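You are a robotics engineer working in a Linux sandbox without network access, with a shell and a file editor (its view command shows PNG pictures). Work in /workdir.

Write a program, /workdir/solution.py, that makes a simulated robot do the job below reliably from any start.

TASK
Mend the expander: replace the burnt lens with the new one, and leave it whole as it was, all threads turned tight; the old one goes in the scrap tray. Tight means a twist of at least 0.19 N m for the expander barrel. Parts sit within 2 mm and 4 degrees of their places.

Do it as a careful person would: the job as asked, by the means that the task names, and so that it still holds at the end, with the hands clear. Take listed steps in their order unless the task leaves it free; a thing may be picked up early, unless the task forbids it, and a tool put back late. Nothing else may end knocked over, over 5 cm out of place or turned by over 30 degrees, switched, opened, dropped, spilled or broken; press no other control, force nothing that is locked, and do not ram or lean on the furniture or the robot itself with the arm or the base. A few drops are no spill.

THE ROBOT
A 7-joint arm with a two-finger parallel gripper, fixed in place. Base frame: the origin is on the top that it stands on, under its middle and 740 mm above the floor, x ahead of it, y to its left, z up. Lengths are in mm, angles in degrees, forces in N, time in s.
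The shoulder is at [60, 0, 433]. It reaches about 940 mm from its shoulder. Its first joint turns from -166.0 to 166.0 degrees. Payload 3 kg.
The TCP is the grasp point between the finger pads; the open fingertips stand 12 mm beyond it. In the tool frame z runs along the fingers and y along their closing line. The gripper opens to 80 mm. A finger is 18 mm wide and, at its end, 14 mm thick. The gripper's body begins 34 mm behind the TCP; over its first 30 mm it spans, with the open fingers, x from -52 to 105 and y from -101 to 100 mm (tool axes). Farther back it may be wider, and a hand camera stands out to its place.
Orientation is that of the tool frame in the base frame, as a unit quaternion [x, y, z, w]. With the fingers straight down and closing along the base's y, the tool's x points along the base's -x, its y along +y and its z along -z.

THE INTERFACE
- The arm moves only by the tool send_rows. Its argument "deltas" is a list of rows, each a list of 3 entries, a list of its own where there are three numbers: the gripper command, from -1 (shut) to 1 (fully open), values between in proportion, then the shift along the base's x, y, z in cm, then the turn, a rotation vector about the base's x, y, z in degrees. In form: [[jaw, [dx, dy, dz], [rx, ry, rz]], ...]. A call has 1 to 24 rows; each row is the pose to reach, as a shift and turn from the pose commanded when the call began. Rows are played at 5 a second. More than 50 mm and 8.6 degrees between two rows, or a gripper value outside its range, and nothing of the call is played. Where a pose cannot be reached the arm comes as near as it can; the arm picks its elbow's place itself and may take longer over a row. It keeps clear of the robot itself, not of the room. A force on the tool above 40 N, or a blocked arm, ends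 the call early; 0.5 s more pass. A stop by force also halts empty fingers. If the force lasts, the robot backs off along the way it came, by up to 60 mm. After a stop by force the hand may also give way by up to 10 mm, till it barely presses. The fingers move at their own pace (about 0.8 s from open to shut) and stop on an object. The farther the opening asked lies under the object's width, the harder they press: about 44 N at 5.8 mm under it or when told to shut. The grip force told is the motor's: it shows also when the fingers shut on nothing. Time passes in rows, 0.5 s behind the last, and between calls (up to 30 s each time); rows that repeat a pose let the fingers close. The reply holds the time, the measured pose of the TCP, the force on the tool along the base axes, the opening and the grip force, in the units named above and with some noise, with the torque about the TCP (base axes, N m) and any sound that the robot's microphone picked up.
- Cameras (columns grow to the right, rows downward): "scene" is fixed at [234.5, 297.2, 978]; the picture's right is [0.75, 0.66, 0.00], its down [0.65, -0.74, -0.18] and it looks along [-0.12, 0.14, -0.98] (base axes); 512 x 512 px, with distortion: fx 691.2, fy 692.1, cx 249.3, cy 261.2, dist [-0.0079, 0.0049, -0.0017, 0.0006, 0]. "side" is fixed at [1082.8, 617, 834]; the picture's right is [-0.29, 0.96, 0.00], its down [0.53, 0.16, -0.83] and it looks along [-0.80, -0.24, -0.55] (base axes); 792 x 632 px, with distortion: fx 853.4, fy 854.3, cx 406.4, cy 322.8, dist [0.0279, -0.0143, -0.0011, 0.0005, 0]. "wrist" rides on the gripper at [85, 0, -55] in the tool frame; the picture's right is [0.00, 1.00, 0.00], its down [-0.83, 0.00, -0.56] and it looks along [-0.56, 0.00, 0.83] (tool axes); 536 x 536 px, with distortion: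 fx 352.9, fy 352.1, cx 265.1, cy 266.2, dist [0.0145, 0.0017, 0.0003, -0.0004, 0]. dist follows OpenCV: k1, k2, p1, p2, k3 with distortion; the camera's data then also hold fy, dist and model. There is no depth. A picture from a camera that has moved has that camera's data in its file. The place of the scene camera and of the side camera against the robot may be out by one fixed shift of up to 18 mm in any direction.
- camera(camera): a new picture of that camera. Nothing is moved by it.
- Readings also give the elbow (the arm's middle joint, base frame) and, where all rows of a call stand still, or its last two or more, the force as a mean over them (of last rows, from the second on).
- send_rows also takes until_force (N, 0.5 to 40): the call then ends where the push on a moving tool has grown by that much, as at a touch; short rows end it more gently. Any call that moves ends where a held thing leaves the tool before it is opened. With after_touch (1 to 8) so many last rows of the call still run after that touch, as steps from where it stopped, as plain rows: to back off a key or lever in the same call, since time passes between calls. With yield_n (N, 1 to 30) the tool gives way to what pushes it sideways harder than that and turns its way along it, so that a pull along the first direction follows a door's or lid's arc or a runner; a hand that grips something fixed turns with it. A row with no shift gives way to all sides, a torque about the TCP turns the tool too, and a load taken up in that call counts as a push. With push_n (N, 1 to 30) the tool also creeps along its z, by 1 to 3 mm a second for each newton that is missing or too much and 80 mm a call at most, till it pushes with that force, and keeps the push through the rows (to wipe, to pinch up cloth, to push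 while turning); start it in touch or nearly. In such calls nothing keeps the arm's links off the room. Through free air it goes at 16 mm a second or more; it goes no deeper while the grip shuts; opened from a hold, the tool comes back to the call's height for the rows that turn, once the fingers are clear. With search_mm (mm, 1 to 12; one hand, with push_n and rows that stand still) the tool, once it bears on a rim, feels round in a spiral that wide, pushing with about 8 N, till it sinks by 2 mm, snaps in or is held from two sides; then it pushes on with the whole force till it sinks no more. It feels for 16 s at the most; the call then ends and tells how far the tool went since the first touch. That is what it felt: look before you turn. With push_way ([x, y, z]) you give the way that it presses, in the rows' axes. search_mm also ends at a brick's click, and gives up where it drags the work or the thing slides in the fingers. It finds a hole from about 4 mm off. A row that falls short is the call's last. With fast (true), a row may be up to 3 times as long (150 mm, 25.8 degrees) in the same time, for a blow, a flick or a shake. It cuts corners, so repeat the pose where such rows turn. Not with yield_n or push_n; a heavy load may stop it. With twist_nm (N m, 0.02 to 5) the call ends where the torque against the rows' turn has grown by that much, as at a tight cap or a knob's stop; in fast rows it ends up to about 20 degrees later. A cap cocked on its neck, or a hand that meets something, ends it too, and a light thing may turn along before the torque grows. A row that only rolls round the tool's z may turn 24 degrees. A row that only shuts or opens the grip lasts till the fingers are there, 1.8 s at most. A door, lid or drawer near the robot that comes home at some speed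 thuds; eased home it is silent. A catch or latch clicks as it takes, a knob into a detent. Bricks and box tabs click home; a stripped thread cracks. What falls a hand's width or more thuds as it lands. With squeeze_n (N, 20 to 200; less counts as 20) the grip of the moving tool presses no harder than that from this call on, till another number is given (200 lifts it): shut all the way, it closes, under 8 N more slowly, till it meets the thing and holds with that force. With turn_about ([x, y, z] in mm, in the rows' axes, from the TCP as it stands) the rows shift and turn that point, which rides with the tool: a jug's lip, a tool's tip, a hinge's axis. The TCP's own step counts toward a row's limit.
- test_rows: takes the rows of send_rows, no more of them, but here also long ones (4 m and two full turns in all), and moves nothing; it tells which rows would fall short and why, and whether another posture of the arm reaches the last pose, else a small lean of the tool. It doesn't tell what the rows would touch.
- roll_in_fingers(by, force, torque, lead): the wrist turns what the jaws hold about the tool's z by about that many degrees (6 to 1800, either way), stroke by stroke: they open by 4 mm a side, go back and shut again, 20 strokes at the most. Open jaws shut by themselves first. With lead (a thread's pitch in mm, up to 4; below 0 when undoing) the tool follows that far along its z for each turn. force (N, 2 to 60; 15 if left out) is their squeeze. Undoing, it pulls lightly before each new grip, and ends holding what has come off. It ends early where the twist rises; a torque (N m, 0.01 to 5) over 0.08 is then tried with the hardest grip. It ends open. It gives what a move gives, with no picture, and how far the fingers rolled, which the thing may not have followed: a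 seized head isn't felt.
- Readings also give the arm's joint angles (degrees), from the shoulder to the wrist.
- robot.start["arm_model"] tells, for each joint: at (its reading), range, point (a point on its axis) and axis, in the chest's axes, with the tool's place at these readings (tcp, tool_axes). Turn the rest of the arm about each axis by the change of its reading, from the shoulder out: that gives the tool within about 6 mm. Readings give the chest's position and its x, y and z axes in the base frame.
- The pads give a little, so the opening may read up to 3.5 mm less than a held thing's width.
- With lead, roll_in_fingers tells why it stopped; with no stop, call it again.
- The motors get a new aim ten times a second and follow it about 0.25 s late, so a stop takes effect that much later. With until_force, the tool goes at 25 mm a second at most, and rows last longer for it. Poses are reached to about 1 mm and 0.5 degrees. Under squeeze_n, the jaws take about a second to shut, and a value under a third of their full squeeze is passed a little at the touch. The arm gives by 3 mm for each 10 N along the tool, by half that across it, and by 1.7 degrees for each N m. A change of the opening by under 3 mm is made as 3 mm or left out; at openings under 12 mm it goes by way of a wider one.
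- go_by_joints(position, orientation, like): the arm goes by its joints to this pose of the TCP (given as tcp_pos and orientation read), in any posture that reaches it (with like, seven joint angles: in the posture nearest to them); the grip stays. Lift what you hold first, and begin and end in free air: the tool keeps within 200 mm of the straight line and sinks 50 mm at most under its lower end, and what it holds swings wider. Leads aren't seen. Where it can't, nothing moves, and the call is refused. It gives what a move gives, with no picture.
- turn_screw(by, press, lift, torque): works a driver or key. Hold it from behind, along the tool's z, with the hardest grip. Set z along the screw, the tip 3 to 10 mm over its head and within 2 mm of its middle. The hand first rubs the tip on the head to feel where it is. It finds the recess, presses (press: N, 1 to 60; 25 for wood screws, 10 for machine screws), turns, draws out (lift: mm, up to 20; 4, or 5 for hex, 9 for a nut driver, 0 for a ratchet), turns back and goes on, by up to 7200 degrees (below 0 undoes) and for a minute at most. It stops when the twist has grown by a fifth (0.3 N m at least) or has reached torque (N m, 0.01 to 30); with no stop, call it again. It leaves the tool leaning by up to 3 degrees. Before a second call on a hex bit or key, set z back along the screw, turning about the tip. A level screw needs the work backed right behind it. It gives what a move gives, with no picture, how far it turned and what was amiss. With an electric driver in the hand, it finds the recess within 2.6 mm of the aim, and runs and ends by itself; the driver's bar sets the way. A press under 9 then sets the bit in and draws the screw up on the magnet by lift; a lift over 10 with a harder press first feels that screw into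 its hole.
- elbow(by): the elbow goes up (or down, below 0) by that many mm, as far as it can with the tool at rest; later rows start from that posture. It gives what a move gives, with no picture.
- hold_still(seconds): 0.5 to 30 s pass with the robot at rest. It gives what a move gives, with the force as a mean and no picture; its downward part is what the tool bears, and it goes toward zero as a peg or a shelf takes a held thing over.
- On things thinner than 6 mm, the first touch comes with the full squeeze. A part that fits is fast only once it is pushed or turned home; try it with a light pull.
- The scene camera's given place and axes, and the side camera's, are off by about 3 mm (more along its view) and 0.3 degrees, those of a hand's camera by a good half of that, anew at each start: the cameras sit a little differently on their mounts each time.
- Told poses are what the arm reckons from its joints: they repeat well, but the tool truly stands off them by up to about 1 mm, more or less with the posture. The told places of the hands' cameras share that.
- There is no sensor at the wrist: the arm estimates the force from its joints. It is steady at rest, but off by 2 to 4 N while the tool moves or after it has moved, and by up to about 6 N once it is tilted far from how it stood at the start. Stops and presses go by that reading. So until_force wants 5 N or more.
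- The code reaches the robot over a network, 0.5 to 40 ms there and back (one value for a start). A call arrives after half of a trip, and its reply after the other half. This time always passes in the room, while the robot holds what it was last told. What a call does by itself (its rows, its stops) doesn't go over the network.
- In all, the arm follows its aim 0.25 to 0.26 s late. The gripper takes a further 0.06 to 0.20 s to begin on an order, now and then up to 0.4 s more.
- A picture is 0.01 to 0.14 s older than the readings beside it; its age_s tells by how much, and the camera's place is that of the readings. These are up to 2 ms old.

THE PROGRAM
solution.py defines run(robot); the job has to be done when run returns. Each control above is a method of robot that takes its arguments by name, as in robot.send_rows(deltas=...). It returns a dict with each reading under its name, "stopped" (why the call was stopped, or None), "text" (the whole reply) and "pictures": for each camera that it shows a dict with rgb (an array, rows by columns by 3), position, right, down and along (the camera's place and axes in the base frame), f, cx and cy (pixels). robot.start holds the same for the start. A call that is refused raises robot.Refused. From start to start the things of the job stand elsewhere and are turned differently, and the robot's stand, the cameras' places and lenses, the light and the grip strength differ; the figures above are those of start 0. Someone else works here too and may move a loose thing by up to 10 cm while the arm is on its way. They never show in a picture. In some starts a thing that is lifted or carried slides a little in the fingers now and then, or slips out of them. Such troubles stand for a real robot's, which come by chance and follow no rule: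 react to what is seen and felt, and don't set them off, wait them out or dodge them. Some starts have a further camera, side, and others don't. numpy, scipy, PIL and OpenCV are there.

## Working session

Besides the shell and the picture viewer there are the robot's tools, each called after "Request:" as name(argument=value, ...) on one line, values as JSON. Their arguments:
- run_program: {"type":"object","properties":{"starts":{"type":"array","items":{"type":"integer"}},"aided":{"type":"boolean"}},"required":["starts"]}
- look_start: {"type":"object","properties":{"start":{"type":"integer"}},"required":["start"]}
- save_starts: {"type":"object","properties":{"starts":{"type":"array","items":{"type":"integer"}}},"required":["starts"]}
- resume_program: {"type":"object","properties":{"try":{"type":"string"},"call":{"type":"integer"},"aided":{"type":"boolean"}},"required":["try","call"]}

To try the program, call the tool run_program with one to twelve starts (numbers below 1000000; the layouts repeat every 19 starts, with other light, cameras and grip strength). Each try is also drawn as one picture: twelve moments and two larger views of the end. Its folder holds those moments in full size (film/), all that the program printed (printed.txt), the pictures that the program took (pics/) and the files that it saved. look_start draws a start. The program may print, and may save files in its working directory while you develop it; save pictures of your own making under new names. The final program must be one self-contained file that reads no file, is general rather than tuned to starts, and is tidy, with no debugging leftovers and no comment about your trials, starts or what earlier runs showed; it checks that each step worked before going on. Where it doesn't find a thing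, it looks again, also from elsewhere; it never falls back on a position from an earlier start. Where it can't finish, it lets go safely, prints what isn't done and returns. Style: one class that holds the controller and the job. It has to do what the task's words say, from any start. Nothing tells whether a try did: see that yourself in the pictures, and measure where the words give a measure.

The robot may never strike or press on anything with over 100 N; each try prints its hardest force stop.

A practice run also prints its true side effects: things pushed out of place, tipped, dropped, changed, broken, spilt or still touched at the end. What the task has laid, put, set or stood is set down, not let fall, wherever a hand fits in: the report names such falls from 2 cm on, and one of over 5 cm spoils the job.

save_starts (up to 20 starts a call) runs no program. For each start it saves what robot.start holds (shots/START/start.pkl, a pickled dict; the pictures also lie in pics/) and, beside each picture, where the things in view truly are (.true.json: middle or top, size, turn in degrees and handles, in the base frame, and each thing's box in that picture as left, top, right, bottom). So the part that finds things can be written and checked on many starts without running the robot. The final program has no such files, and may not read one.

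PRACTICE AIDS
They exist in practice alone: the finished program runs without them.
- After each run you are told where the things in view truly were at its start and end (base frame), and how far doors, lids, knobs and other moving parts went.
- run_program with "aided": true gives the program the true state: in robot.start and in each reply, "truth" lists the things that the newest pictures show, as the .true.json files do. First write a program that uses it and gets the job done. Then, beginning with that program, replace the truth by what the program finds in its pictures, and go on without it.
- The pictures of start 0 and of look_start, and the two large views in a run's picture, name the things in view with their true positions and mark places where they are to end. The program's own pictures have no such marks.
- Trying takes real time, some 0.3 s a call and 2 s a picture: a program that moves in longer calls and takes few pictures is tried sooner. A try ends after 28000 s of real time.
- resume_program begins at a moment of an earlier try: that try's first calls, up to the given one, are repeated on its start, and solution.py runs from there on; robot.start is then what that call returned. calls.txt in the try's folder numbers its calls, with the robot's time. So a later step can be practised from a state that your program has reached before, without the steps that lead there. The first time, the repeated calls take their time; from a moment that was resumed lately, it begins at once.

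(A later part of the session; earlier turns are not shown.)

Request:
run_program(starts=[2])

```text
start 2: the program ran to its end; ended at 214 s after 83 calls; force stops 1, the hardest at 57 N; side effects: none; picture: runs/064_start2/film.png
truly, at the start (base frame, mm): new lens middle [262.0, -25.0, 9.0], turned 94.0 degrees; output lens middle [280.0, 47.0, 83.0], turned 0.0 degrees; pressure ring middle [280.0, 47.0, 95.0], turned 0.0 degrees; expander barrel middle [280.0, 47.0, 69.0], turned 0.0 degrees; exp scrap top [495.0, 92.0, 4.0], turned -2.0 degrees; scrap tray middle [495.0, 92.0, 13.0], turned -2.0 degrees; slotted post middle [635.0, 157.0, 55.0], turned -2.0 degrees; guard roof middle [670.0, 12.0, 16.0], turned 0.0 degrees; beam dump middle [725.0, 157.0, 18.0], turned 0.0 degrees
truly, at the end (base frame, mm): new lens middle [262.0, -25.0, 9.0], turned 94.0 degrees; output lens middle [280.0, 47.0, 83.0], turned 0.0 degrees; pressure ring middle [280.0, 47.0, 95.0], turned 0.0 degrees; expander barrel middle [280.0, 47.0, 69.0], turned 125.0 degrees; exp scrap top [495.0, 92.0, 4.0], turned -2.0 degrees; scrap tray middle [495.0, 92.0, 13.0], turned -2.0 degrees; slotted post middle [635.0, 157.0, 55.0], turned -2.0 degrees; guard roof middle [670.0, 12.0, 16.0], turned 0.0 degrees; expander leaflet middle [165.0, 327.0, 133.0], turned -12.0 degrees
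370 0 2s e0/0 q3,4,-2,59,-177 | 5s e1/0 q-94,58,-164,46,-89 | 3s e0/0 q-61,66,-52,83,-140 | 2s e0/0 q-79,68,-88,50,-123
370 45 no
370 90 2s e0/1 q89,-57,2,19,114 | 3s e0/0 q-17,13,60,42,19 | 3s e0/1 q95,-57,20,20,101 | 2s e1/1 q34,-18,37,8,62
370 135 2s e0/1 q80,-43,20,-26,65 | 3s e0/1 q-22,20,16,54,21 | 3s e0/1 q85,-49,8,-25,77 | 2s e0/1 q3,2,-9,5,52
370 180 4s e0/0 q101,-61,157,41,-101 | 3s e0/0 q69,-58,41,78,-32 | 3s e1/0 q98,-61,157,39,-107 | 2s e1/1 q81,-57,77,30,-53
370 225 2s e0/1 q-65,43,-21,-26,-65 | 3s e0/1 q40,-21,-16,54,-21 | 3s e1/1 q-69,50,-6,-24,-78 | 2s e1/1 q13,-3,11,5,-53
370 270 2s e0/1 q-63,53,26,22,-134 | 3s e0/1 q80,-53,-27,25,-41 | 3s e0/0 q-64,53,25,21,-134 | 2s e0/1 q6,1,-1,6,-88
370 315 2s e0/0 q-18,16,18,51,-160 | 3s e0/1 q85,-43,24,-26,-111 | 3s e1/1 q-24,22,15,50,-158 | 2s e0/1 q3,2,-7,5,-128
470 0 2s e0/1 q8,0,0,69,-180 | 5s e0/1 q-71,60,-154,39,-76 | 3s e0/0 q-43,55,-41,83,-150 | 2s e0/1 q-57,57,-71,39,-132
470 45 2s e0/1 q76,-61,35,66,118 | 3s e0/1 q53,-48,117,54,34 | 3s e0/1 q79,-64,41,70,115 | 2s e0/1 q76,-60,75,44,85
470 90 2s e1/1 q71,-49,-9,26,117 | 3s e0/1 q-10,8,56,45,29 | 3s e0/0 q79,-54,8,26,105 | 2s e0/1 q36,-23,32,18,66
470 135 2s e0/1 q75,-51,1,-17,75 | 3s e0/1 q-16,16,15,64,25 | 4s e0/1 q76,-53,-6,-17,82 | 2s e1/1 q2,4,-7,15,50
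470 180 4s e0/1 q88,-60,146,37,-96 | 3s e0/2 q59,-57,42,89,-30 | 3s e0/2 q85,-59,147,36,-101 | 2s e0/1 q74,-57,71,41,-47
470 225 2s e0/2 q-59,51,-1,-17,-75 | 3s e0/2 q32,-16,-15,64,-25 | 4s e0/1 q-60,53,6,-17,-82 | 2s e1/0 q12,-3,6,15,-50
470 270 2s e0/1 q-41,38,32,30,-134 | 3s e0/1 q55,-35,-37,36,-41 | 3s e0/0 q-41,38,32,31,-134 | 2s e0/1 q6,1,-1,14,-88
470 315 2s e1/1 q-15,16,15,59,-153 | 3s e0/0 q81,-55,-6,-18,-92 | 3s e1/1 q-19,20,11,58,-152 | 2s e0/1 q0,5,-8,15,-128
```

```bash
cd /workdir; ls w w/p runs | head -150; wc -l w/p/*.py
```

```text
runs:
002_start2
003_start2
004_start2
005_start2
006_start2
007_start2
008_start2
009_start2
010_start2
011_start2
012_start15
013_start15
014_start5
015_start0
015_start1
015_start10
015_start11
015_start12
015_start2
015_start3
015_start4
015_start6
015_start7
015_start8
015_start9
016_start13
016_start14
016_start15
016_start16
016_start17
016_start18
016_start19
016_start21
016_start24
016_start34
017_start2
018_start2
019_start2
020_start2
021_start1
021_start12
021_start15
021_start5
022_start15
022_start5
023_start0
023_start1
023_start12
023_start3
023_start4
023_start5
023_start7
023_start9
024_start0
024_start3
025_start0
025_start3
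026_start12
026_start2
026_start3
026_start5
026_start7
026_start9
027_start20
027_start22
027_start23
027_start25
027_start27
027_start29
027_start30
027_start32
027_start33
027_start35
027_start36
027_start37
028_start30
028_start38
028_start39
028_start40
028_start41
028_start42
028_start43
028_start44
028_start45
028_start46
028_start47
028_start48
029_start1
029_start12
029_start2
029_start4
029_start44
029_start45
029_start7
029_start9
030_start44
031_start1
031_start12
031_start2
031_start4
031_start44
031_start45
031_start7
031_start9
032_start45
033_start45
034_start45
035_start2
036_start1
036_start10
036_start13
036_start18
036_start2
036_start3
036_start4
036_start7
037_start0
037_start1
037_start10
037_start15
037_start18
037_start2
037_start3
037_start4
037_start5
037_start7
038_start0
038_start1
038_start2
038_start3
038_start4
038_start5
038_start6
038_start7
038_start8
038_start9
039_start49
039_start50
039_start51
039_start52
039_start53
039_start54
039_start55
039_start56
039_start57
039_start62
039_start65
039_start66
040_start67
   74 w/p/0head.py
   38 w/p/1geo.py
  137 w/p/2see.py
   31 w/p/3arm.py
   98 w/p/4room.py
  124 w/p/5move.py
  145 w/p/6find.py
  298 w/p/7job.py
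  945 total
```

```bash
cd /workdir; cat w/p/0head.py w/p/1*.py w/p/2*.py w/p/3*.py
```

```text
"""Replace the burnt lens of the beam expander and screw its barrel tight again.

Lengths are in mm and angles in degrees. A part's place is the middle of its foot. The hand's yaw is the
heading of its camera side. An InterruptedError is a mishap, after which the robot takes stock and goes on;
other errors end the job.
"""
from contextlib import suppress
from itertools import takewhile

import cv2
import numpy as np
from scipy.spatial.transform import Rotation

# heights over a part's foot: spigot, where its body begins; grip, of the TCP; band, of the lower edge of a colour
# that runs round it; seat is the height of its foot in the expander
PARTS = {
    "burnt lens": dict(colour="red", radius=21, height=18, spigot=5, grip=18.7, band=("red", 5), seat=37),
    "new lens": dict(colour="red", radius=21, height=18, spigot=5, grip=18.7, band=("red", 5), seat=37),
    "spacer": dict(colour="green", radius=21, height=29, spigot=5, grip=26, band=("green", 5), seat=50),
    "output lens": dict(colour="blue", radius=21, height=18, spigot=5, grip=18.7, band=("blue", 5), seat=74),
    "pressure ring": dict(colour="gold", radius=21, height=15, spigot=5, grip=18.7, band=("gold", 5), seat=87),
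    "barrel": dict(colour="black", radius=27.5, height=77, spigot=0, grip=57.5, band=("yellow", 14.5), seat=30),
}
BURNT, NEW, SPACER, OUTPUT, RING, BARREL = PARTS
WHOLE = [NEW, SPACER, OUTPUT, RING, BARREL]
THREAD_TURN, PITCH, FIRM_TWIST = 1440, 1, 0.5
TRAY_SIDES, TRAY_RIM, TRAY_FLOOR = (100, 110), 25, 4
# hue, and the saturations at which the likeness begins and is full, with the table as white
COLOURS = {"red": (-10, 0.1, 0.5), "green": (148, 0.1, 0.35), "blue": (-130, 0.4, 0.75),
           "gold": (41, 0.15, 0.5), "yellow": (52, 0.15, 0.4)}
# blocks (x, y, turn, half length, half width, rounding, top): the robot's mounting plate and its column
ROBOT_BLOCKS = [(-20, 40, 0, 170, 170, 0, 100), (60, 0, 0, 0, 0, 95, 500)]
# rough joint angles for a hand straight ahead with yaw 0, within CLOSE_REACH of the shoulder and beyond
CLOSE_POSTURE, FAR_POSTURE = (10, 25, -20, 155, -148, 0, -40), (0, 10, 0, 150, 0, 20, -180)
CLOSE_REACH = 330
# heights of the TCP over the work, over the tall things and for the survey
TRAVEL_HEIGHT, CLEAR_HEIGHT, SURVEY_HEIGHT = 140, 330, 400
# heights of a carried part's foot, and of the TCP over a thing that it looks at
CARRY_HEIGHT, LOOK_HEIGHT = 122, 30
FINGERTIP, SQUEEZE = 12, 40
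CELL, MAP_REACH = 2.0, 700
UP = np.array([0.0, 0.0, 1.0])


class ExpanderRepair:
    def __init__(self, robot):
        self.robot, self.now = robot, robot.start
        self.jaw = min(robot.start["width"] / 40 - 1, 1.0)
        model, chest = robot.start["arm_model"], np.array(robot.start["chest axes"], float)
        self.zero, self.limits = np.array(model["at"]), np.array(model["range"])
        self.pivots = model["point"] @ chest + robot.start["chest position"]
        self.axes = model["axis"] @ chest
        self.axes /= np.linalg.norm(self.axes, axis=1, keepdims=True)
        self.tcp_zero, self.tool_zero = model["tcp"] @ chest + robot.start["chest position"], self.tool
        self.shoulder = self.pivots[0, :2]
        self.cells = self.shoulder + np.dstack(np.meshgrid(*[np.arange(-MAP_REACH, MAP_REACH, CELL)] * 2))
        self.table_colour = None
        self.mount = np.zeros(3)    # how far the wrist camera sits off its told place
        self.table_map = None       # for each cell, how far it lies inside the bare table
        self.air_map = None         # and how far it lies from the things that are not tracked
        self.axis = None            # the expander's
        self.tray = None            # x, y, turn
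        self.places = {}            # of the parts that stand about loose
        self.seen = set()           # those of them that the newest picture shows
        self.moved = False          # whether it shows something away from where it was
        self.stacked = [BURNT] + WHOLE[1:]    # the parts in the expander
        self.wound = THREAD_TURN    # how far the barrel is screwed on
        self.stroke_start = None    # TCP and yaw at which the last stroke on it began
        self.tight = False          # whether it has been tightened again
        self.held = None
        self.hang = np.zeros(3)     # the held part's foot from the TCP: along the yaw, to its left, up
        self.yaws = {}              # the yaw at which each part was last taken or put
        self.cramped = []           # places and yaws at which the arm would meet itself

    # ---- geometry ----

    @staticmethod
    def heading(angle):
        angle = np.radians(angle)
        return np.stack([np.cos(angle), np.sin(angle)], -1)

    @staticmethod
    def upright(yaw, lean=0.0):
        return Rotation.from_euler("ZXY", [yaw, 180, lean], degrees=True).as_matrix()

    @staticmethod
    def wrap(angle):
        return (angle + 180) % 360 - 180

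    @staticmethod
    def apart(place, other):
        return np.linalg.norm(np.asarray(place)[..., :2] - np.asarray(other)[..., :2], axis=-1)

    @staticmethod
    def turned(points, angle):
        """Points turned about the vertical."""
        return points @ Rotation.from_euler("z", angle, degrees=True).as_matrix().T

    @staticmethod
    def depth(region):
        """For each cell of the map, how far it lies inside the region; below 0 outside."""
        inside, outside = (cv2.distanceTransform(part.astype(np.uint8), cv2.DIST_L2, 5) for part in (region, ~region))
        return np.clip(inside - outside, -MAP_REACH, MAP_REACH) * CELL

    @staticmethod
    def top(part, place):
        return place + UP * PARTS[part]["height"]

    def polar(self, place):
        x, y = np.moveaxis(np.asarray(place)[..., :2] - self.shoulder, -1, 0)
        return np.hypot(x, y), np.degrees(np.arctan2(y, x))

    # ---- seeing ----

    def tinted(self, picture):
        """The picture with its brightness and colours reckoned against the table's."""
        colour = cv2.GaussianBlur(picture["rgb"].astype(np.float32), (0, 0), 0.8) / self.table_colour
        colour /= np.percentile(colour.mean(2), 70)
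        light = colour.mean(2)
        chroma = colour @ np.exp(2j * np.pi * np.arange(3) / 3) / (light + 0.08)
        maps = {"black": np.log(1.2 / (light + 0.02)) / 1.5}
        for name, (hue, low, full) in COLOURS.items():
            turned = chroma * np.exp(-1j * np.radians(hue))
            maps[name] = (turned.real - abs(turned.imag) - low) / (full - low)
        maps = {name: np.clip(value, 0, 1).astype(np.float32) for name, value in maps.items()}
        band = np.minimum(cv2.dilate(maps["yellow"], np.ones((3, 3), np.uint8)),
                          cv2.morphologyEx(maps["black"], cv2.MORPH_CLOSE, np.ones((11, 11), np.uint8)))
        maps["black"] = np.maximum(maps["black"], band)    # the barrel's yellow band is no edge of it
        return dict(picture, light=light, chroma=chroma, **maps)

    def project(self, view, points, mount=0.0):
        """Pixels of points; mount is a further shift of the camera along its own axes."""
        axes = np.array([view["right"], view["down"], view["along"]])
        x, y, z = np.moveaxis((points - view["position"]) @ axes.T - self.mount - mount, -1, 0)
        z = np.maximum(z, 1)
        x, y = np.clip(x / z, -2, 2), np.clip(y / z, -2, 2)
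        k1, k2, p1, p2, k3 = view.get("dist", [0] * 5)
        r2 = x * x + y * y
        gain = 1 + r2 * (k1 + r2 * (k2 + r2 * k3))
        return np.stack([
            view["cx"] + view["f"] * (x * gain + 2 * p1 * x * y + p2 * (r2 + 2 * x * x)),
            view["cy"] + view.get("fy", view["f"]) * (y * gain + 2 * p2 * x * y + p1 * (r2 + 2 * y * y))], -1)

    @staticmethod
    def sample(image, pixels, outside=0.0):
        return cv2.remap(image.astype(np.float32), pixels.astype(np.float32), None, cv2.INTER_LINEAR,
                         borderValue=outside)

    def plan(self, view, image, z):
        """The image as it falls on the level z, in the cells of the map."""
        return self.sample(image, self.project(view, np.dstack([self.cells, np.full(self.cells.shape[:2], z)])))

    def fit(self, views, part, place, mount_play=0.0):
        """Fit the outline of the part, standing near that place, to its colour edges.

        Returns its place, the share of the outline that was seen, and the shift of the camera's mount,
        which is fitted along if it is given some play.
        """
        shape, first, ways = PARTS[part], np.r_[place, 0, 0, 0], self.heading(np.arange(0, 360, 5))
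        rim = shape["radius"] * np.c_[self.heading(np.arange(0, 360, 3)), np.zeros(120)]
        body = np.vstack([rim + UP * shape["spigot"], rim + UP * shape["height"]])

        def outline(guess):
            return np.array([self.project(view, guess[:3] + body, guess[3:]) for view in views])

        def extents(guess):
            return (outline(guess) @ ways.T).max(1).ravel()

        play = np.array([20, 20, 0] + [mount_play] * 3)
        guess, free = first.copy(), np.flatnonzero(play)
        stiffness = np.diag(1.0 / np.square(play[free]))
        for reach in (14, 7, 4, 4):
            points, steps = outline(guess), np.arange(-reach - 1.5, reach + 1.6, 0.5)
            outermost = np.take_along_axis(points, (points @ ways.T).argmax(1)[..., None], 1)
            lines = outermost[..., None, :] + ways[:, None] * steps[:, None]
            profiles = np.vstack([self.sample(view[shape["colour"]], line, np.nan) for view, line in zip(views, lines)])
            falls = np.nan_to_num(profiles[:, :-6] - profiles[:, 6:])
            peak = np.maximum(falls - 0.7 * falls.max(1, keepdims=True), 0)
            peak *= abs(steps[3:-3] - steps[3:-3][falls.argmax(1), None]) < 2.5
            edges = extents(guess) + peak @ steps[3:-3] / (peak.sum(1) + 1e-9)
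            sharp = np.clip(falls.max(1) / 0.1 - 1, 0, 1)
            for _ in range(3):
                misses = edges - extents(guess)
                slopes = np.array([(extents(guess + 0.1 * np.eye(6)[k]) - edges + misses) / 0.1 for k in free])
                weighted = slopes * sharp / (1 + (3 * misses / reach) ** 2)
                guess[free] += np.linalg.solve(weighted @ slopes.T + stiffness,
                                               weighted @ misses - stiffness @ (guess - first)[free])
        tolerance = 1 + 0.013 * np.ptp(points[..., 0], axis=1).mean()
        return guess[:3], np.mean(sharp * (abs(edges - extents(guess)) < tolerance)), guess[3:]

    def spot(self, views, part, foot, least=0.55):
        """Where the views show at least that share of the part, upright on the level foot.

        Returns (votes, place) for each find, the surest first.
        """
        colour, radius, top = (PARTS[part][key] for key in ("colour", "radius", "height"))
        out = np.hypot(*np.mgrid[-20:21, -20:21]) * CELL
        face, around = abs(out - radius + 4) < 3, abs(out - radius - 6) < 3
        finds = []
        for view in views:
            scores = cv2.filter2D(self.plan(view, view[colour], foot + top), -1,
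                                  face / face.sum() - around / around.sum())
            peaks = (scores > 0.2) & (scores == cv2.dilate(scores, np.ones((15, 15), np.uint8)))
            for cell in self.cells[peaks][np.argsort(-scores[peaks])[:6]]:
                place, share, _ = self.fit([view], part, [*cell, foot])
                if share > least and self.glass_fits(view, part, place):
                    finds.append((share, place))
        finds = [(sum(share * max(1 - (self.apart(place, other) / 20) ** 2, 0) for share, other in finds), place)
                 for _, place in finds]
        return sorted((find for find in finds if len(views) == 1 or find[0] > 1), key=lambda find: -find[0])

    def glass_fits(self, view, part, place):
        """False for the wrong one of the red lenses: the burnt glass is brown in its middle, the new one blue."""
        glass = place + np.dstack([*np.mgrid[-5:6, -5:6], np.full((11, 11), 12)])
        brown = np.median(self.sample(view["chroma"].real, self.project(view, glass)))
        return not (part == NEW and brown > -0.06 or part == BURNT and brown < -0.2)

    def slide(self, view, part, place, most):
        """How far under that place the view shows the part's foot, if it shows the part within most of it."""
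        colour, edge = PARTS[part]["band"]
        facing = np.degrees(np.arctan2(*(view["position"] - place)[1::-1]))
        arc = np.c_[PARTS[part]["radius"] * self.heading(facing + np.arange(-35, 36, 5)), np.full(15, edge)]
        slides = np.arange(-8, max(most, 0) + 3, 0.25)
        profile = self.sample(view[colour], self.project(view, place + arc - UP * slides[:, None, None])).mean(1)
        steps = np.correlate(profile, np.r_[np.ones(12), 0, -np.ones(12)] / 12) - 0.005 * abs(slides[12:-12])
        return slides[12:-12][steps.argmax()] if steps.max() > 0.2 else None

    def spot_tray(self, view):
        """The tray's middle and the heading of its sides, if the view shows it whole."""
        yellow = (self.plan(view, view["yellow"], TRAY_RIM) > 0.5).astype(np.uint8)
        yellow = cv2.morphologyEx(yellow, cv2.MORPH_OPEN, np.ones((3, 3), np.uint8))
        for contour in cv2.findContours(yellow, cv2.RETR_EXTERNAL, cv2.CHAIN_APPROX_SIMPLE)[0]:
            middle, sides, turn = cv2.minAreaRect(self.cells[contour[:, 0, 1], contour[:, 0, 0]].astype(np.float32))
            filled = cv2.contourArea(contour) * CELL ** 2 > 0.7 * np.prod(sides)
            if filled and np.all(abs(np.sort(sides) - TRAY_SIDES - 4) < 14):
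                return np.r_[middle, turn]
        return None

    def plain_ground(self, view):
        """The cells where the view shows bare table, and those where it shows the floor beyond its edge."""
        chroma = cv2.GaussianBlur(np.dstack([view["chroma"].real, view["chroma"].imag]), (0, 0), 2)
        light = cv2.GaussianBlur(np.log(view["light"] + 0.05), (0, 0), 1)
        plain = cv2.morphologyEx(light, cv2.MORPH_GRADIENT, np.ones((3, 3), np.uint8)) < 0.07
        beige = (np.linalg.norm(chroma, axis=2) < 0.09) & (view["light"] > 0.4)
        table, floor, rest = (self.plan(view, mask, 0) for mask in (plain & beige, plain & ~beige, ~plain | beige))
        table = self.depth(self.depth(table > 0.9) > 15) > -15
        floor = (floor > 0.9) & (self.depth(rest < 0.1) > 45)
        return table, self.depth(floor) > -60

    # ---- the arm's postures ----

    def forward(self, angles):
        """TCP, tool axes, and a point on each joint's axis and its direction, for rows of joint angles."""
        turn, shift = np.tile(np.eye(3), (len(angles), 1, 1)), np.zeros((len(angles), 3))
        pivots, axes = [], []
        for pivot, axis, change in zip(self.pivots, self.axes, (angles - self.zero).T):
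            pivots.append(turn @ pivot + shift)
            axes.append(turn @ axis)
            turn = turn @ Rotation.from_rotvec(np.outer(change, axis), degrees=True).as_matrix()
            shift = pivots[-1] - turn @ pivot
        return turn @ self.tcp_zero + shift, turn @ self.tool_zero, np.stack(pivots, 1), np.stack(axes, 1)

    def posture(self, place, yaw, lean=0.0):
        """Joint angles for a pose. Close to the robot the wrist has to stand beyond the hand."""
        reach, bearing = self.polar(place)
        angles = np.array(CLOSE_POSTURE if reach < CLOSE_REACH and not lean else FAR_POSTURE, float)
        angles[[0, 6]] += bearing, bearing - yaw
        for _ in range(40):
            tcp, tool, pivots, axes = (value[0] for value in self.forward(angles[None]))
            miss = np.r_[place - tcp, 200 * Rotation.from_matrix(self.upright(yaw, lean) @ tool.T).as_rotvec()]
            slopes = np.hstack([np.cross(axes, tcp - pivots), 200 * axes])
            slopes[4] = 0
            step = np.degrees(slopes @ np.linalg.solve(slopes.T @ slopes + 25 * np.eye(6), miss))
            angles += step / max(1, abs(step).max() / 15)
            if abs(step).max() < 0.02:
                break
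        middle = self.limits[6].mean()
        angles[6] = middle + self.wrap(angles[6] - middle)
        return angles
```

```bash
cd /workdir; cat w/p/4*.py w/p/5*.py w/p/6*.py
```

```text
    # ---- room for the hand ----

    def blocks(self, part, place):
        """What may be in the way when the hand has the part at that place."""
        blocks = ROBOT_BLOCKS + [(*stand[:2], 0, 0, 0, PARTS[other]["radius"], self.top(other, stand)[2])
                                 for other, stand in self.places.items() if other != part]
        if self.apart(place, self.axis) > 20:
            top = max([42] + [self.top(other, self.seat(other))[2] for other in self.stacked])
            blocks += [(*self.axis, 0, 0, 0, 62, 14), (*self.axis, 0, 0, 0, 27, top)]
        if self.in_tray(place):
            return blocks + [(*(self.tray[:2] + 69 * self.heading(turn)), turn, 20, 90, 0, TRAY_RIM)
                             for turn in self.tray[2] + np.arange(0, 360, 90)]
        return blocks + [(*self.tray, 54, 54, 0, TRAY_RIM)]

    @staticmethod
    def clearance(points, blocks):
        """How far each point is beside or above the nearest block."""
        least = np.full(points.shape[:-1], np.inf)
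        for x, y, turn, length, width, rounding, top in blocks:
            local = (points[..., 0] - x + 1j * (points[..., 1] - y)) * np.exp(-1j * np.radians(turn))
            out = np.array([abs(local.real) - length, abs(local.imag) - width])
            beside = np.hypot(*np.maximum(out, 0)) + np.minimum(out.max(0), 0) - rounding
            least = np.minimum(least, np.maximum(beside, points[..., 2] - top))
        return least

    def read(self, chart, points):
        """What a map holds under these points."""
        cells = np.clip((points[..., :2] - self.cells[0, 0]) / CELL, 0, len(self.cells) - 1).astype(int)
        return chart[cells[..., 1], cells[..., 0]]

    def opening(self, part):
        return 2 * PARTS[part]["radius"] + 12

    def room(self, part, place, yaws, aside=0.0):
        """For each yaw, the hand's clearance from the known things and from the table's unknown ones.

        aside moves the TCP off the part's axis towards the camera. A yaw that joint 7 lacks has no room.
        """
        half = self.opening(part) / 2
        fingers = [(x, side * (half + out), up) for x in (-9, 9) for side in (-1, 1)
                   for out, up in ((0, -FINGERTIP), (16, -FINGERTIP), (23, 0), (28, 9))]
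        body = [(x, y, 34) for x in (-28, 0, 28) for y in np.linspace(-101, 101, 17)]
        fittings = [(x, y, 34) for x in (-52, 60, 82, 105) for y in (-20, 0, 20)]
        tcp = place + UP * PARTS[part]["grip"]
        points = np.array([tcp + self.turned(np.array(fingers + body + fittings) + [aside, 0, 0], yaw) for yaw in yaws])
        known = self.clearance(points, self.blocks(part, place)).min(1)
        roll = self.posture(tcp, 0)[6] - yaws - self.limits[6].mean()
        known[abs(self.wrap(roll)) > np.ptp(self.limits[6]) / 2 - 20] = -100
        for other, yaw in self.cramped:
            known[(abs(self.wrap(yaws - yaw)) < 15) & (self.apart(place, other) < 20)] = -100
        return known, self.read(self.air_map, points).min(1)

    def stance(self, part, place, aside=0.0):
        """The best yaw for the hand with the part at that place, and its two clearances there."""
        usual = self.polar(place)[1] - (0 if self.polar(place)[0] < CLOSE_REACH else 60)
        turns = np.arange(-180, 180, 3.0)
        yaws = self.yaws.get(part, usual) + turns
        known, unknown = self.room(part, place, yaws, aside)
        scores = np.minimum(known, 15) - 30 * (known < 2) + 0.3 * np.clip(unknown, -40, 15) - 0.02 * abs(turns)
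        best = scores.argmax()
        return yaws[best], known[best], unknown[best]

    def aside(self, part):
        """How far off the part's axis to grip: the robot's plate may leave little room at the expander."""
        return 0 if self.stance(part, self.seat(part))[1] > 8 else 5

    def stroke(self, place):
        """The widest span of yaws, short of half a turn, through which the hand can turn a barrel at that place."""
        tcp = place + UP * PARTS[BARREL]["grip"]
        yaws = self.posture(tcp, 0)[6] - self.limits[6].mean() + np.arange(-180, 180, 3.0)
        known, unknown = self.room(BARREL, place, yaws)
        span = max(np.split(yaws, np.flatnonzero((known < 4) | (unknown < -20))), key=len)[1:]
        if len(span) < 10:
            raise RuntimeError("the hand has no room to turn")
        half = min(np.ptp(span) / 2, 85)
        return span.mean() - half, span.mean() + half

    def parking(self, part):
        """A bare spot near the expander that leaves the hand room there and at everything else."""
        spots = self.cells[::5, ::5].reshape(-1, 2)
        spots = np.c_[spots, np.zeros(len(spots))]
        spots = spots[(self.read(self.table_map, spots) > 45)
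                      & (self.clearance(spots, self.blocks(part, self.shoulder)) > 40)]
        reach, bearing = self.polar(spots)
        wrists = spots[:, :2] + np.where(reach < CLOSE_REACH, 90, -90)[:, None] * self.heading(bearing)
        shortfalls = [130 - self.apart(spots, self.axis), 235 - reach, 85 - self.read(self.table_map, spots),
                      110 - self.read(self.air_map, spots), 100 - self.read(self.air_map, wrists),
                      (130 if part in (BARREL, RING) else 110) - self.apart(spots, self.tray),
                      (0 if part == BARREL else 150) - self.clearance(spots, ROBOT_BLOCKS),
                      *[(130 if BARREL in (part, other) else 75) - self.apart(spots, stand)
                        for other, stand in self.places.items()]]
        costs = np.square(np.maximum(shortfalls, 0)).sum(0) + 5 * self.apart(spots, self.axis)
        costs += 300 * ((reach < CLOSE_REACH) != (self.polar(self.axis)[0] < CLOSE_REACH))
        for spot in spots[np.argsort(costs)[:300]]:
            if min(self.stance(part, spot)[1:]) > 10:
                return spot
        raise RuntimeError("there is no free spot on the table")

    # ---- moving ----

    @property
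    def tcp(self):
        return np.array(self.now["tcp_pos"], float)

    @property
    def tool(self):
        return Rotation.from_quat(self.now["orientation"]).as_matrix()

    @property
    def yaw(self):
        return np.degrees(np.arctan2(self.tool[0, 1], -self.tool[1, 1]))

    def rows(self, shift, turn, count):
        count = int(np.clip(np.ceil(count), 1, 24))
        return [[self.jaw, (np.multiply(shift, share) / 10).tolist(), np.multiply(turn, share).tolist()]
                for share in np.arange(1, count + 1) / count]

    def note(self, reply):
        """Keep a move's readings, and break off the work at hand if the part has left the fingers."""
        self.now = reply
        if self.held and (reply["width"] < 34 or "left the tool" in (reply["stopped"] or "")):
            part, self.held = self.held, None
            raise InterruptedError(f"the {part} has slipped out of the fingers")

    def send(self, shift=(0, 0, 0), turn=(0, 0, 0), count=1, **options):
        """Shift and turn the hand in so many even rows. Returns whether the move ended early."""
        self.note(self.robot.send_rows(deltas=self.rows(shift, turn, count), **options))
        return bool(self.now["stopped"]) or "out of reach" in self.now["text"]

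    def reaches(self, place):
        """Whether the hand can go straight there without the arm meeting itself."""
        rows = self.rows(place - self.tcp, (0, 0, 0), np.linalg.norm(place - self.tcp) / 15)
        return "every row is in reach" in self.robot.test_rows(deltas=rows)["text"]

    def move(self, place, yaw, step=25.0, **options):
        """Go straight to a near pose with the fingers down."""
        shift = place - self.tcp
        turn = Rotation.from_matrix(self.upright(yaw) @ self.tool.T).as_rotvec(degrees=True)
        return self.send(shift, turn, max(np.linalg.norm(shift) / step, np.linalg.norm(turn) / 8), **options)

    def roll(self, yaw, step=20.0, **options):
        """Roll the hand about its own axis to that yaw."""
        angle = self.wrap(yaw - self.yaw)
        return self.send(turn=-angle * self.tool[:, 2], count=abs(angle) / step, **options)

    def set_jaws(self, width, **options):
        self.jaw = width / 40 - 1
        self.send(count=2, **options)

    def rise(self, height):
        """Lift the hand straight up, rolling it where joint 7 runs out. A part that is held back is set down again."""
        start = self.tcp
        for _ in range(3):
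            way = height - self.tcp[2]
            if way < 3 or not self.send(way * UP, count=way / 20):
                return
            if self.now["stopped"]:
                break
            self.roll(self.yaw + 25 * np.sign(self.now["joint angles"][6] - self.limits[6].mean()))
        if self.held and self.touch(start - 6 * UP, self.yaw):
            self.release()
        raise InterruptedError("the hand was held back on its way up")

    def swing(self, angles, splits=2):
        """Go by the joints to these angles; a way that is refused is tried again in halves."""
        tcp, tool, _, _ = self.forward(angles[None])
        try:
            self.note(self.robot.go_by_joints(position=tcp[0].tolist(), like=angles.tolist(),
                                              orientation=Rotation.from_matrix(tool[0]).as_quat().tolist()))
        except self.robot.Refused:
            if not splits:
                raise
            self.swing((angles + self.now["joint angles"]) / 2, splits - 1)
            self.swing(angles, splits - 1)
        if self.now["stopped"]:
            raise InterruptedError("the arm met something on its way")

    def travel(self, place, yaw, lean=0.0):
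        """Go through free air. The wrist changes sides in stages, turned so that the hand does not swing out left."""
        start, origin, goal = np.array(self.now["joint angles"]), self.tcp, self.posture(place, yaw, lean)
        stages = abs(goal[4] - start[4]) // (31 if self.held else 55) + 1
        for share in np.arange(1, stages) / stages:
            angles = start + share * (goal - start)
            swerve = self.polar(self.forward(angles[None])[0][0])[1] - self.polar(origin + share * (place - origin))[1]
            angles[0] -= max(swerve, 0)
            self.swing(angles)
        self.swing(goal)

    def hover(self, part, place, yaw):
        """Lift the hand over everything on the table and take it above the place."""
        height = max(TRAVEL_HEIGHT, self.top(part, place)[2] + LOOK_HEIGHT)
        if self.held:
            height = max(TRAVEL_HEIGHT, CARRY_HEIGHT - self.hang[2])
        self.rise(height)
        if self.tcp[2] > CLEAR_HEIGHT - 20:
            self.overlook(self.polar(place)[1])
        self.travel(np.r_[place[:2], height], yaw)

    def station(self, part, place, aside):
        """Take the hand above the place, at a yaw at which it can come down there. Returns the yaw."""
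        for _ in range(8):
            yaw, known, _ = self.stance(part, place, aside)
            if known < 0:
                break
            grip = place + self.turned(np.array([aside, 0, PARTS[part]["grip"]]), yaw)
            with suppress(self.robot.Refused):
                self.hover(part, np.r_[grip[:2], place[2]], yaw)
                if self.reaches(grip - 3 * UP):
                    return yaw
            self.cramped.append((place, yaw))
        raise RuntimeError(f"the hand has no room for the {part}")

    def overlook(self, bearing):
        """Take the hand high up, with its camera looking down on the table at that bearing."""
        self.travel(np.r_[self.shoulder + 380 * self.heading(bearing), SURVEY_HEIGHT], bearing + 180, lean=20)

    def touch(self, place, yaw):
        """Come down gently to a little under the place. Returns whether something was met."""
        if self.tcp[2] > place[2] + 12 and self.move(place + 11 * UP, yaw, step=5, until_force=8):
            return True
        return self.move(place - 3.5 * UP, yaw, step=1.2, until_force=6)

    # ---- keeping track of things ----

    def seat(self, part):
        unwound = PITCH * np.clip(THREAD_TURN - self.wound, 0, THREAD_TURN) / 360 if part == BARREL else 0
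        return np.r_[self.axis, PARTS[part]["seat"] + unwound]

    def in_tray(self, place):
        return self.apart(place, self.tray) < 50

    def grounded(self, place):
        """That place on the table, or on the tray's floor."""
        return np.r_[place[:2], TRAY_FLOOR * self.in_tray(place)]

    def missing(self):
        return set(PARTS).difference(self.stacked, [self.held], self.places)

    def unclaimed(self, part, place):
        """Whether something seen at that place can be the part rather than another known thing."""
        others = [self.axis] + [stand for other, stand in self.places.items() if other != part]
        return all(self.apart(place, other) > 35 for other in others) and self.read(self.table_map, place) > -25

    def look(self):
        """Take a picture from the wrist and note where it shows the loose things now."""
        view = self.tinted(self.robot.camera(camera="wrist")["pictures"]["wrist"])
        self.seen, self.moved = set(), False
        tray = self.spot_tray(view)
        if tray is not None and self.apart(tray, self.tray) < 150:
            self.moved, self.tray = self.apart(tray, self.tray) > 12, tray
        for part, known in self.places.items():
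            found = [place for _, place in self.spot([view], part, known[2])
                     if self.apart(place, known) < 125 and self.unclaimed(part, place)]
            if found:
                self.places[part] = self.grounded(min(found, key=lambda place: self.apart(place, known)))
                self.seen.add(part)
                self.moved |= self.apart(self.places[part], known) > 12
        return view

    def sweep(self):
        """Yield a growing list of views from high up, spreading out from where the scene camera looks."""
        scene = self.robot.start["pictures"]["scene"]
        aim = np.array(scene["position"]) - np.array(scene["along"]) * scene["position"][2] / scene["along"][2]
        pictures = []
        if self.tcp[2] < CLEAR_HEIGHT - 20:
            self.rise(TRAVEL_HEIGHT)
            self.overlook(self.polar(self.tcp)[1])
        for turns in ((-22, 0, 22), (33, -33), (-11, 11)):
            for turn in turns:
                with suppress(self.robot.Refused):
                    self.overlook(np.clip(self.polar(aim)[1] + turn, -150, 150))
                pictures.append(self.robot.camera(camera="wrist")["pictures"]["wrist"])
            if self.table_colour is None:
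                middles = [picture["rgb"][40:330, 140:400] for picture in pictures]
                self.table_colour = np.median(middles, (0, 1, 2)).astype(np.float32)
            yield [self.tinted(picture) for picture in pictures]

    def look_round(self, place):
        """Views of a place, with room for a barrel on it, from as far round as the hand can turn."""
        (low, high), top = self.stroke(place), self.top(BARREL, place)
        middle, views = (low + high) / 2, []
        self.hover(BARREL, place, middle)
        for yaw, height in ((middle, 75), (low, LOOK_HEIGHT), (middle, LOOK_HEIGHT), (high, LOOK_HEIGHT)):
            self.move(top + UP * height, yaw)
            views.append(self.look())
        return views

    def survey(self):
        """Find the expander, the new lens, the tray and the bare table, and how the camera sits on its mount."""
        for views in self.sweep():
            barrels, lenses = self.spot(views, BARREL, PARTS[BARREL]["seat"], 0.42), self.spot(views, NEW, 0)
            trays = [tray for tray in map(self.spot_tray, views) if tray is not None]
            if barrels and lenses and trays:
                self.axis, self.places[NEW], self.tray = barrels[0][1][:2], lenses[0][1], trays[-1]
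                self.map_table(views)
                seat = self.seat(BARREL)
                place, share, mount = self.fit(self.look_round(seat), BARREL, seat, mount_play=3)
                self.log("calibrated", place[:2], share, mount)
                if share > 0.55:
                    self.axis, self.mount = place[:2], mount
                    return
        raise RuntimeError("the expander, the new lens and the tray were not all found")

    def map_table(self, views):
        """Chart the table; the things that are tracked by name count as bare table."""
        bare, floor = np.any([self.plain_ground(view) for view in views], 0)
        ground = np.dstack([self.cells, np.zeros(bare.shape)])
        tracked = [(*self.axis, 0, 0, 0, 95, 100), (*self.places[NEW][:2], 0, 0, 0, 45, 100),
                   (*self.tray, 55, 55, 15, 100)]
        bare |= self.clearance(ground, tracked) < 0
        labels = cv2.connectedComponents(bare.astype(np.uint8))[1]
        bare = labels == labels.flat[self.apart(self.cells, self.axis).argmin()]
        self.table_map = self.depth(bare)
        self.air_map = self.depth(bare | floor | (self.clearance(ground, ROBOT_BLOCKS) < 30))

    def identify(self, views):
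        """Enter the missing parts that the views show standing on the table."""
        finds = [(votes, part, place) for part in self.missing() for votes, place in self.spot(views, part, 0)]
        for _, part, place in sorted(finds, key=lambda find: -find[0]):
            if part in self.missing() and self.unclaimed(part, place):
                self.places[part] = self.grounded(place)
                self.log("identified", part, place)

    def search(self):
        """Look for the missing parts from high up."""
        for views in self.sweep():
            self.identify(views)
            if not self.missing():
                return

    def present(self, view, part):
        """Whether the view shows the part's colour in the expander, at about its height."""
        return self.slide(view, part, self.seat(part), 10) is not None

    def seated(self, view, part):
        """Whether the view shows the part square in its seat with nothing on top of it."""
        if part == BARREL:
            return self.present(view, part)
        place, share, _ = self.fit([view], part, self.seat(part))
        self.log("seated", part, place[:2] - self.axis, share)
        return share > 0.55 and self.apart(place, self.axis) < 3

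    def take_stock(self):
        """After a mishap: free the hand, see what is in the expander and search for the rest."""
        if not self.held:
            self.release()
        self.rise(TRAVEL_HEIGHT)
        self.identify([self.look()])
        if self.held:
            self.park()
        views = self.look_round(self.seat(BARREL))
        order = [NEW if BURNT in self.places or NEW in self.stacked else BURNT] + WHOLE[1:]
        self.stacked = list(takewhile(lambda part: part not in self.places, order))
        while self.stacked and not any(self.present(view, self.stacked[-1]) for view in views):
            self.stacked.pop()
        askew = self.stacked and not any(self.seated(view, self.stacked[-1]) for view in views)
        for view in views:
            self.identify([view])
        if self.missing() and not askew:
            self.search()
        self.log("stock", self.stacked, self.places)
        if askew:
            self.square()
            raise InterruptedError("the parts in the expander lay askew")
        if self.missing() & set(WHOLE):
            raise InterruptedError("not found standing upright: " + ", ".join(sorted(self.missing())))
```

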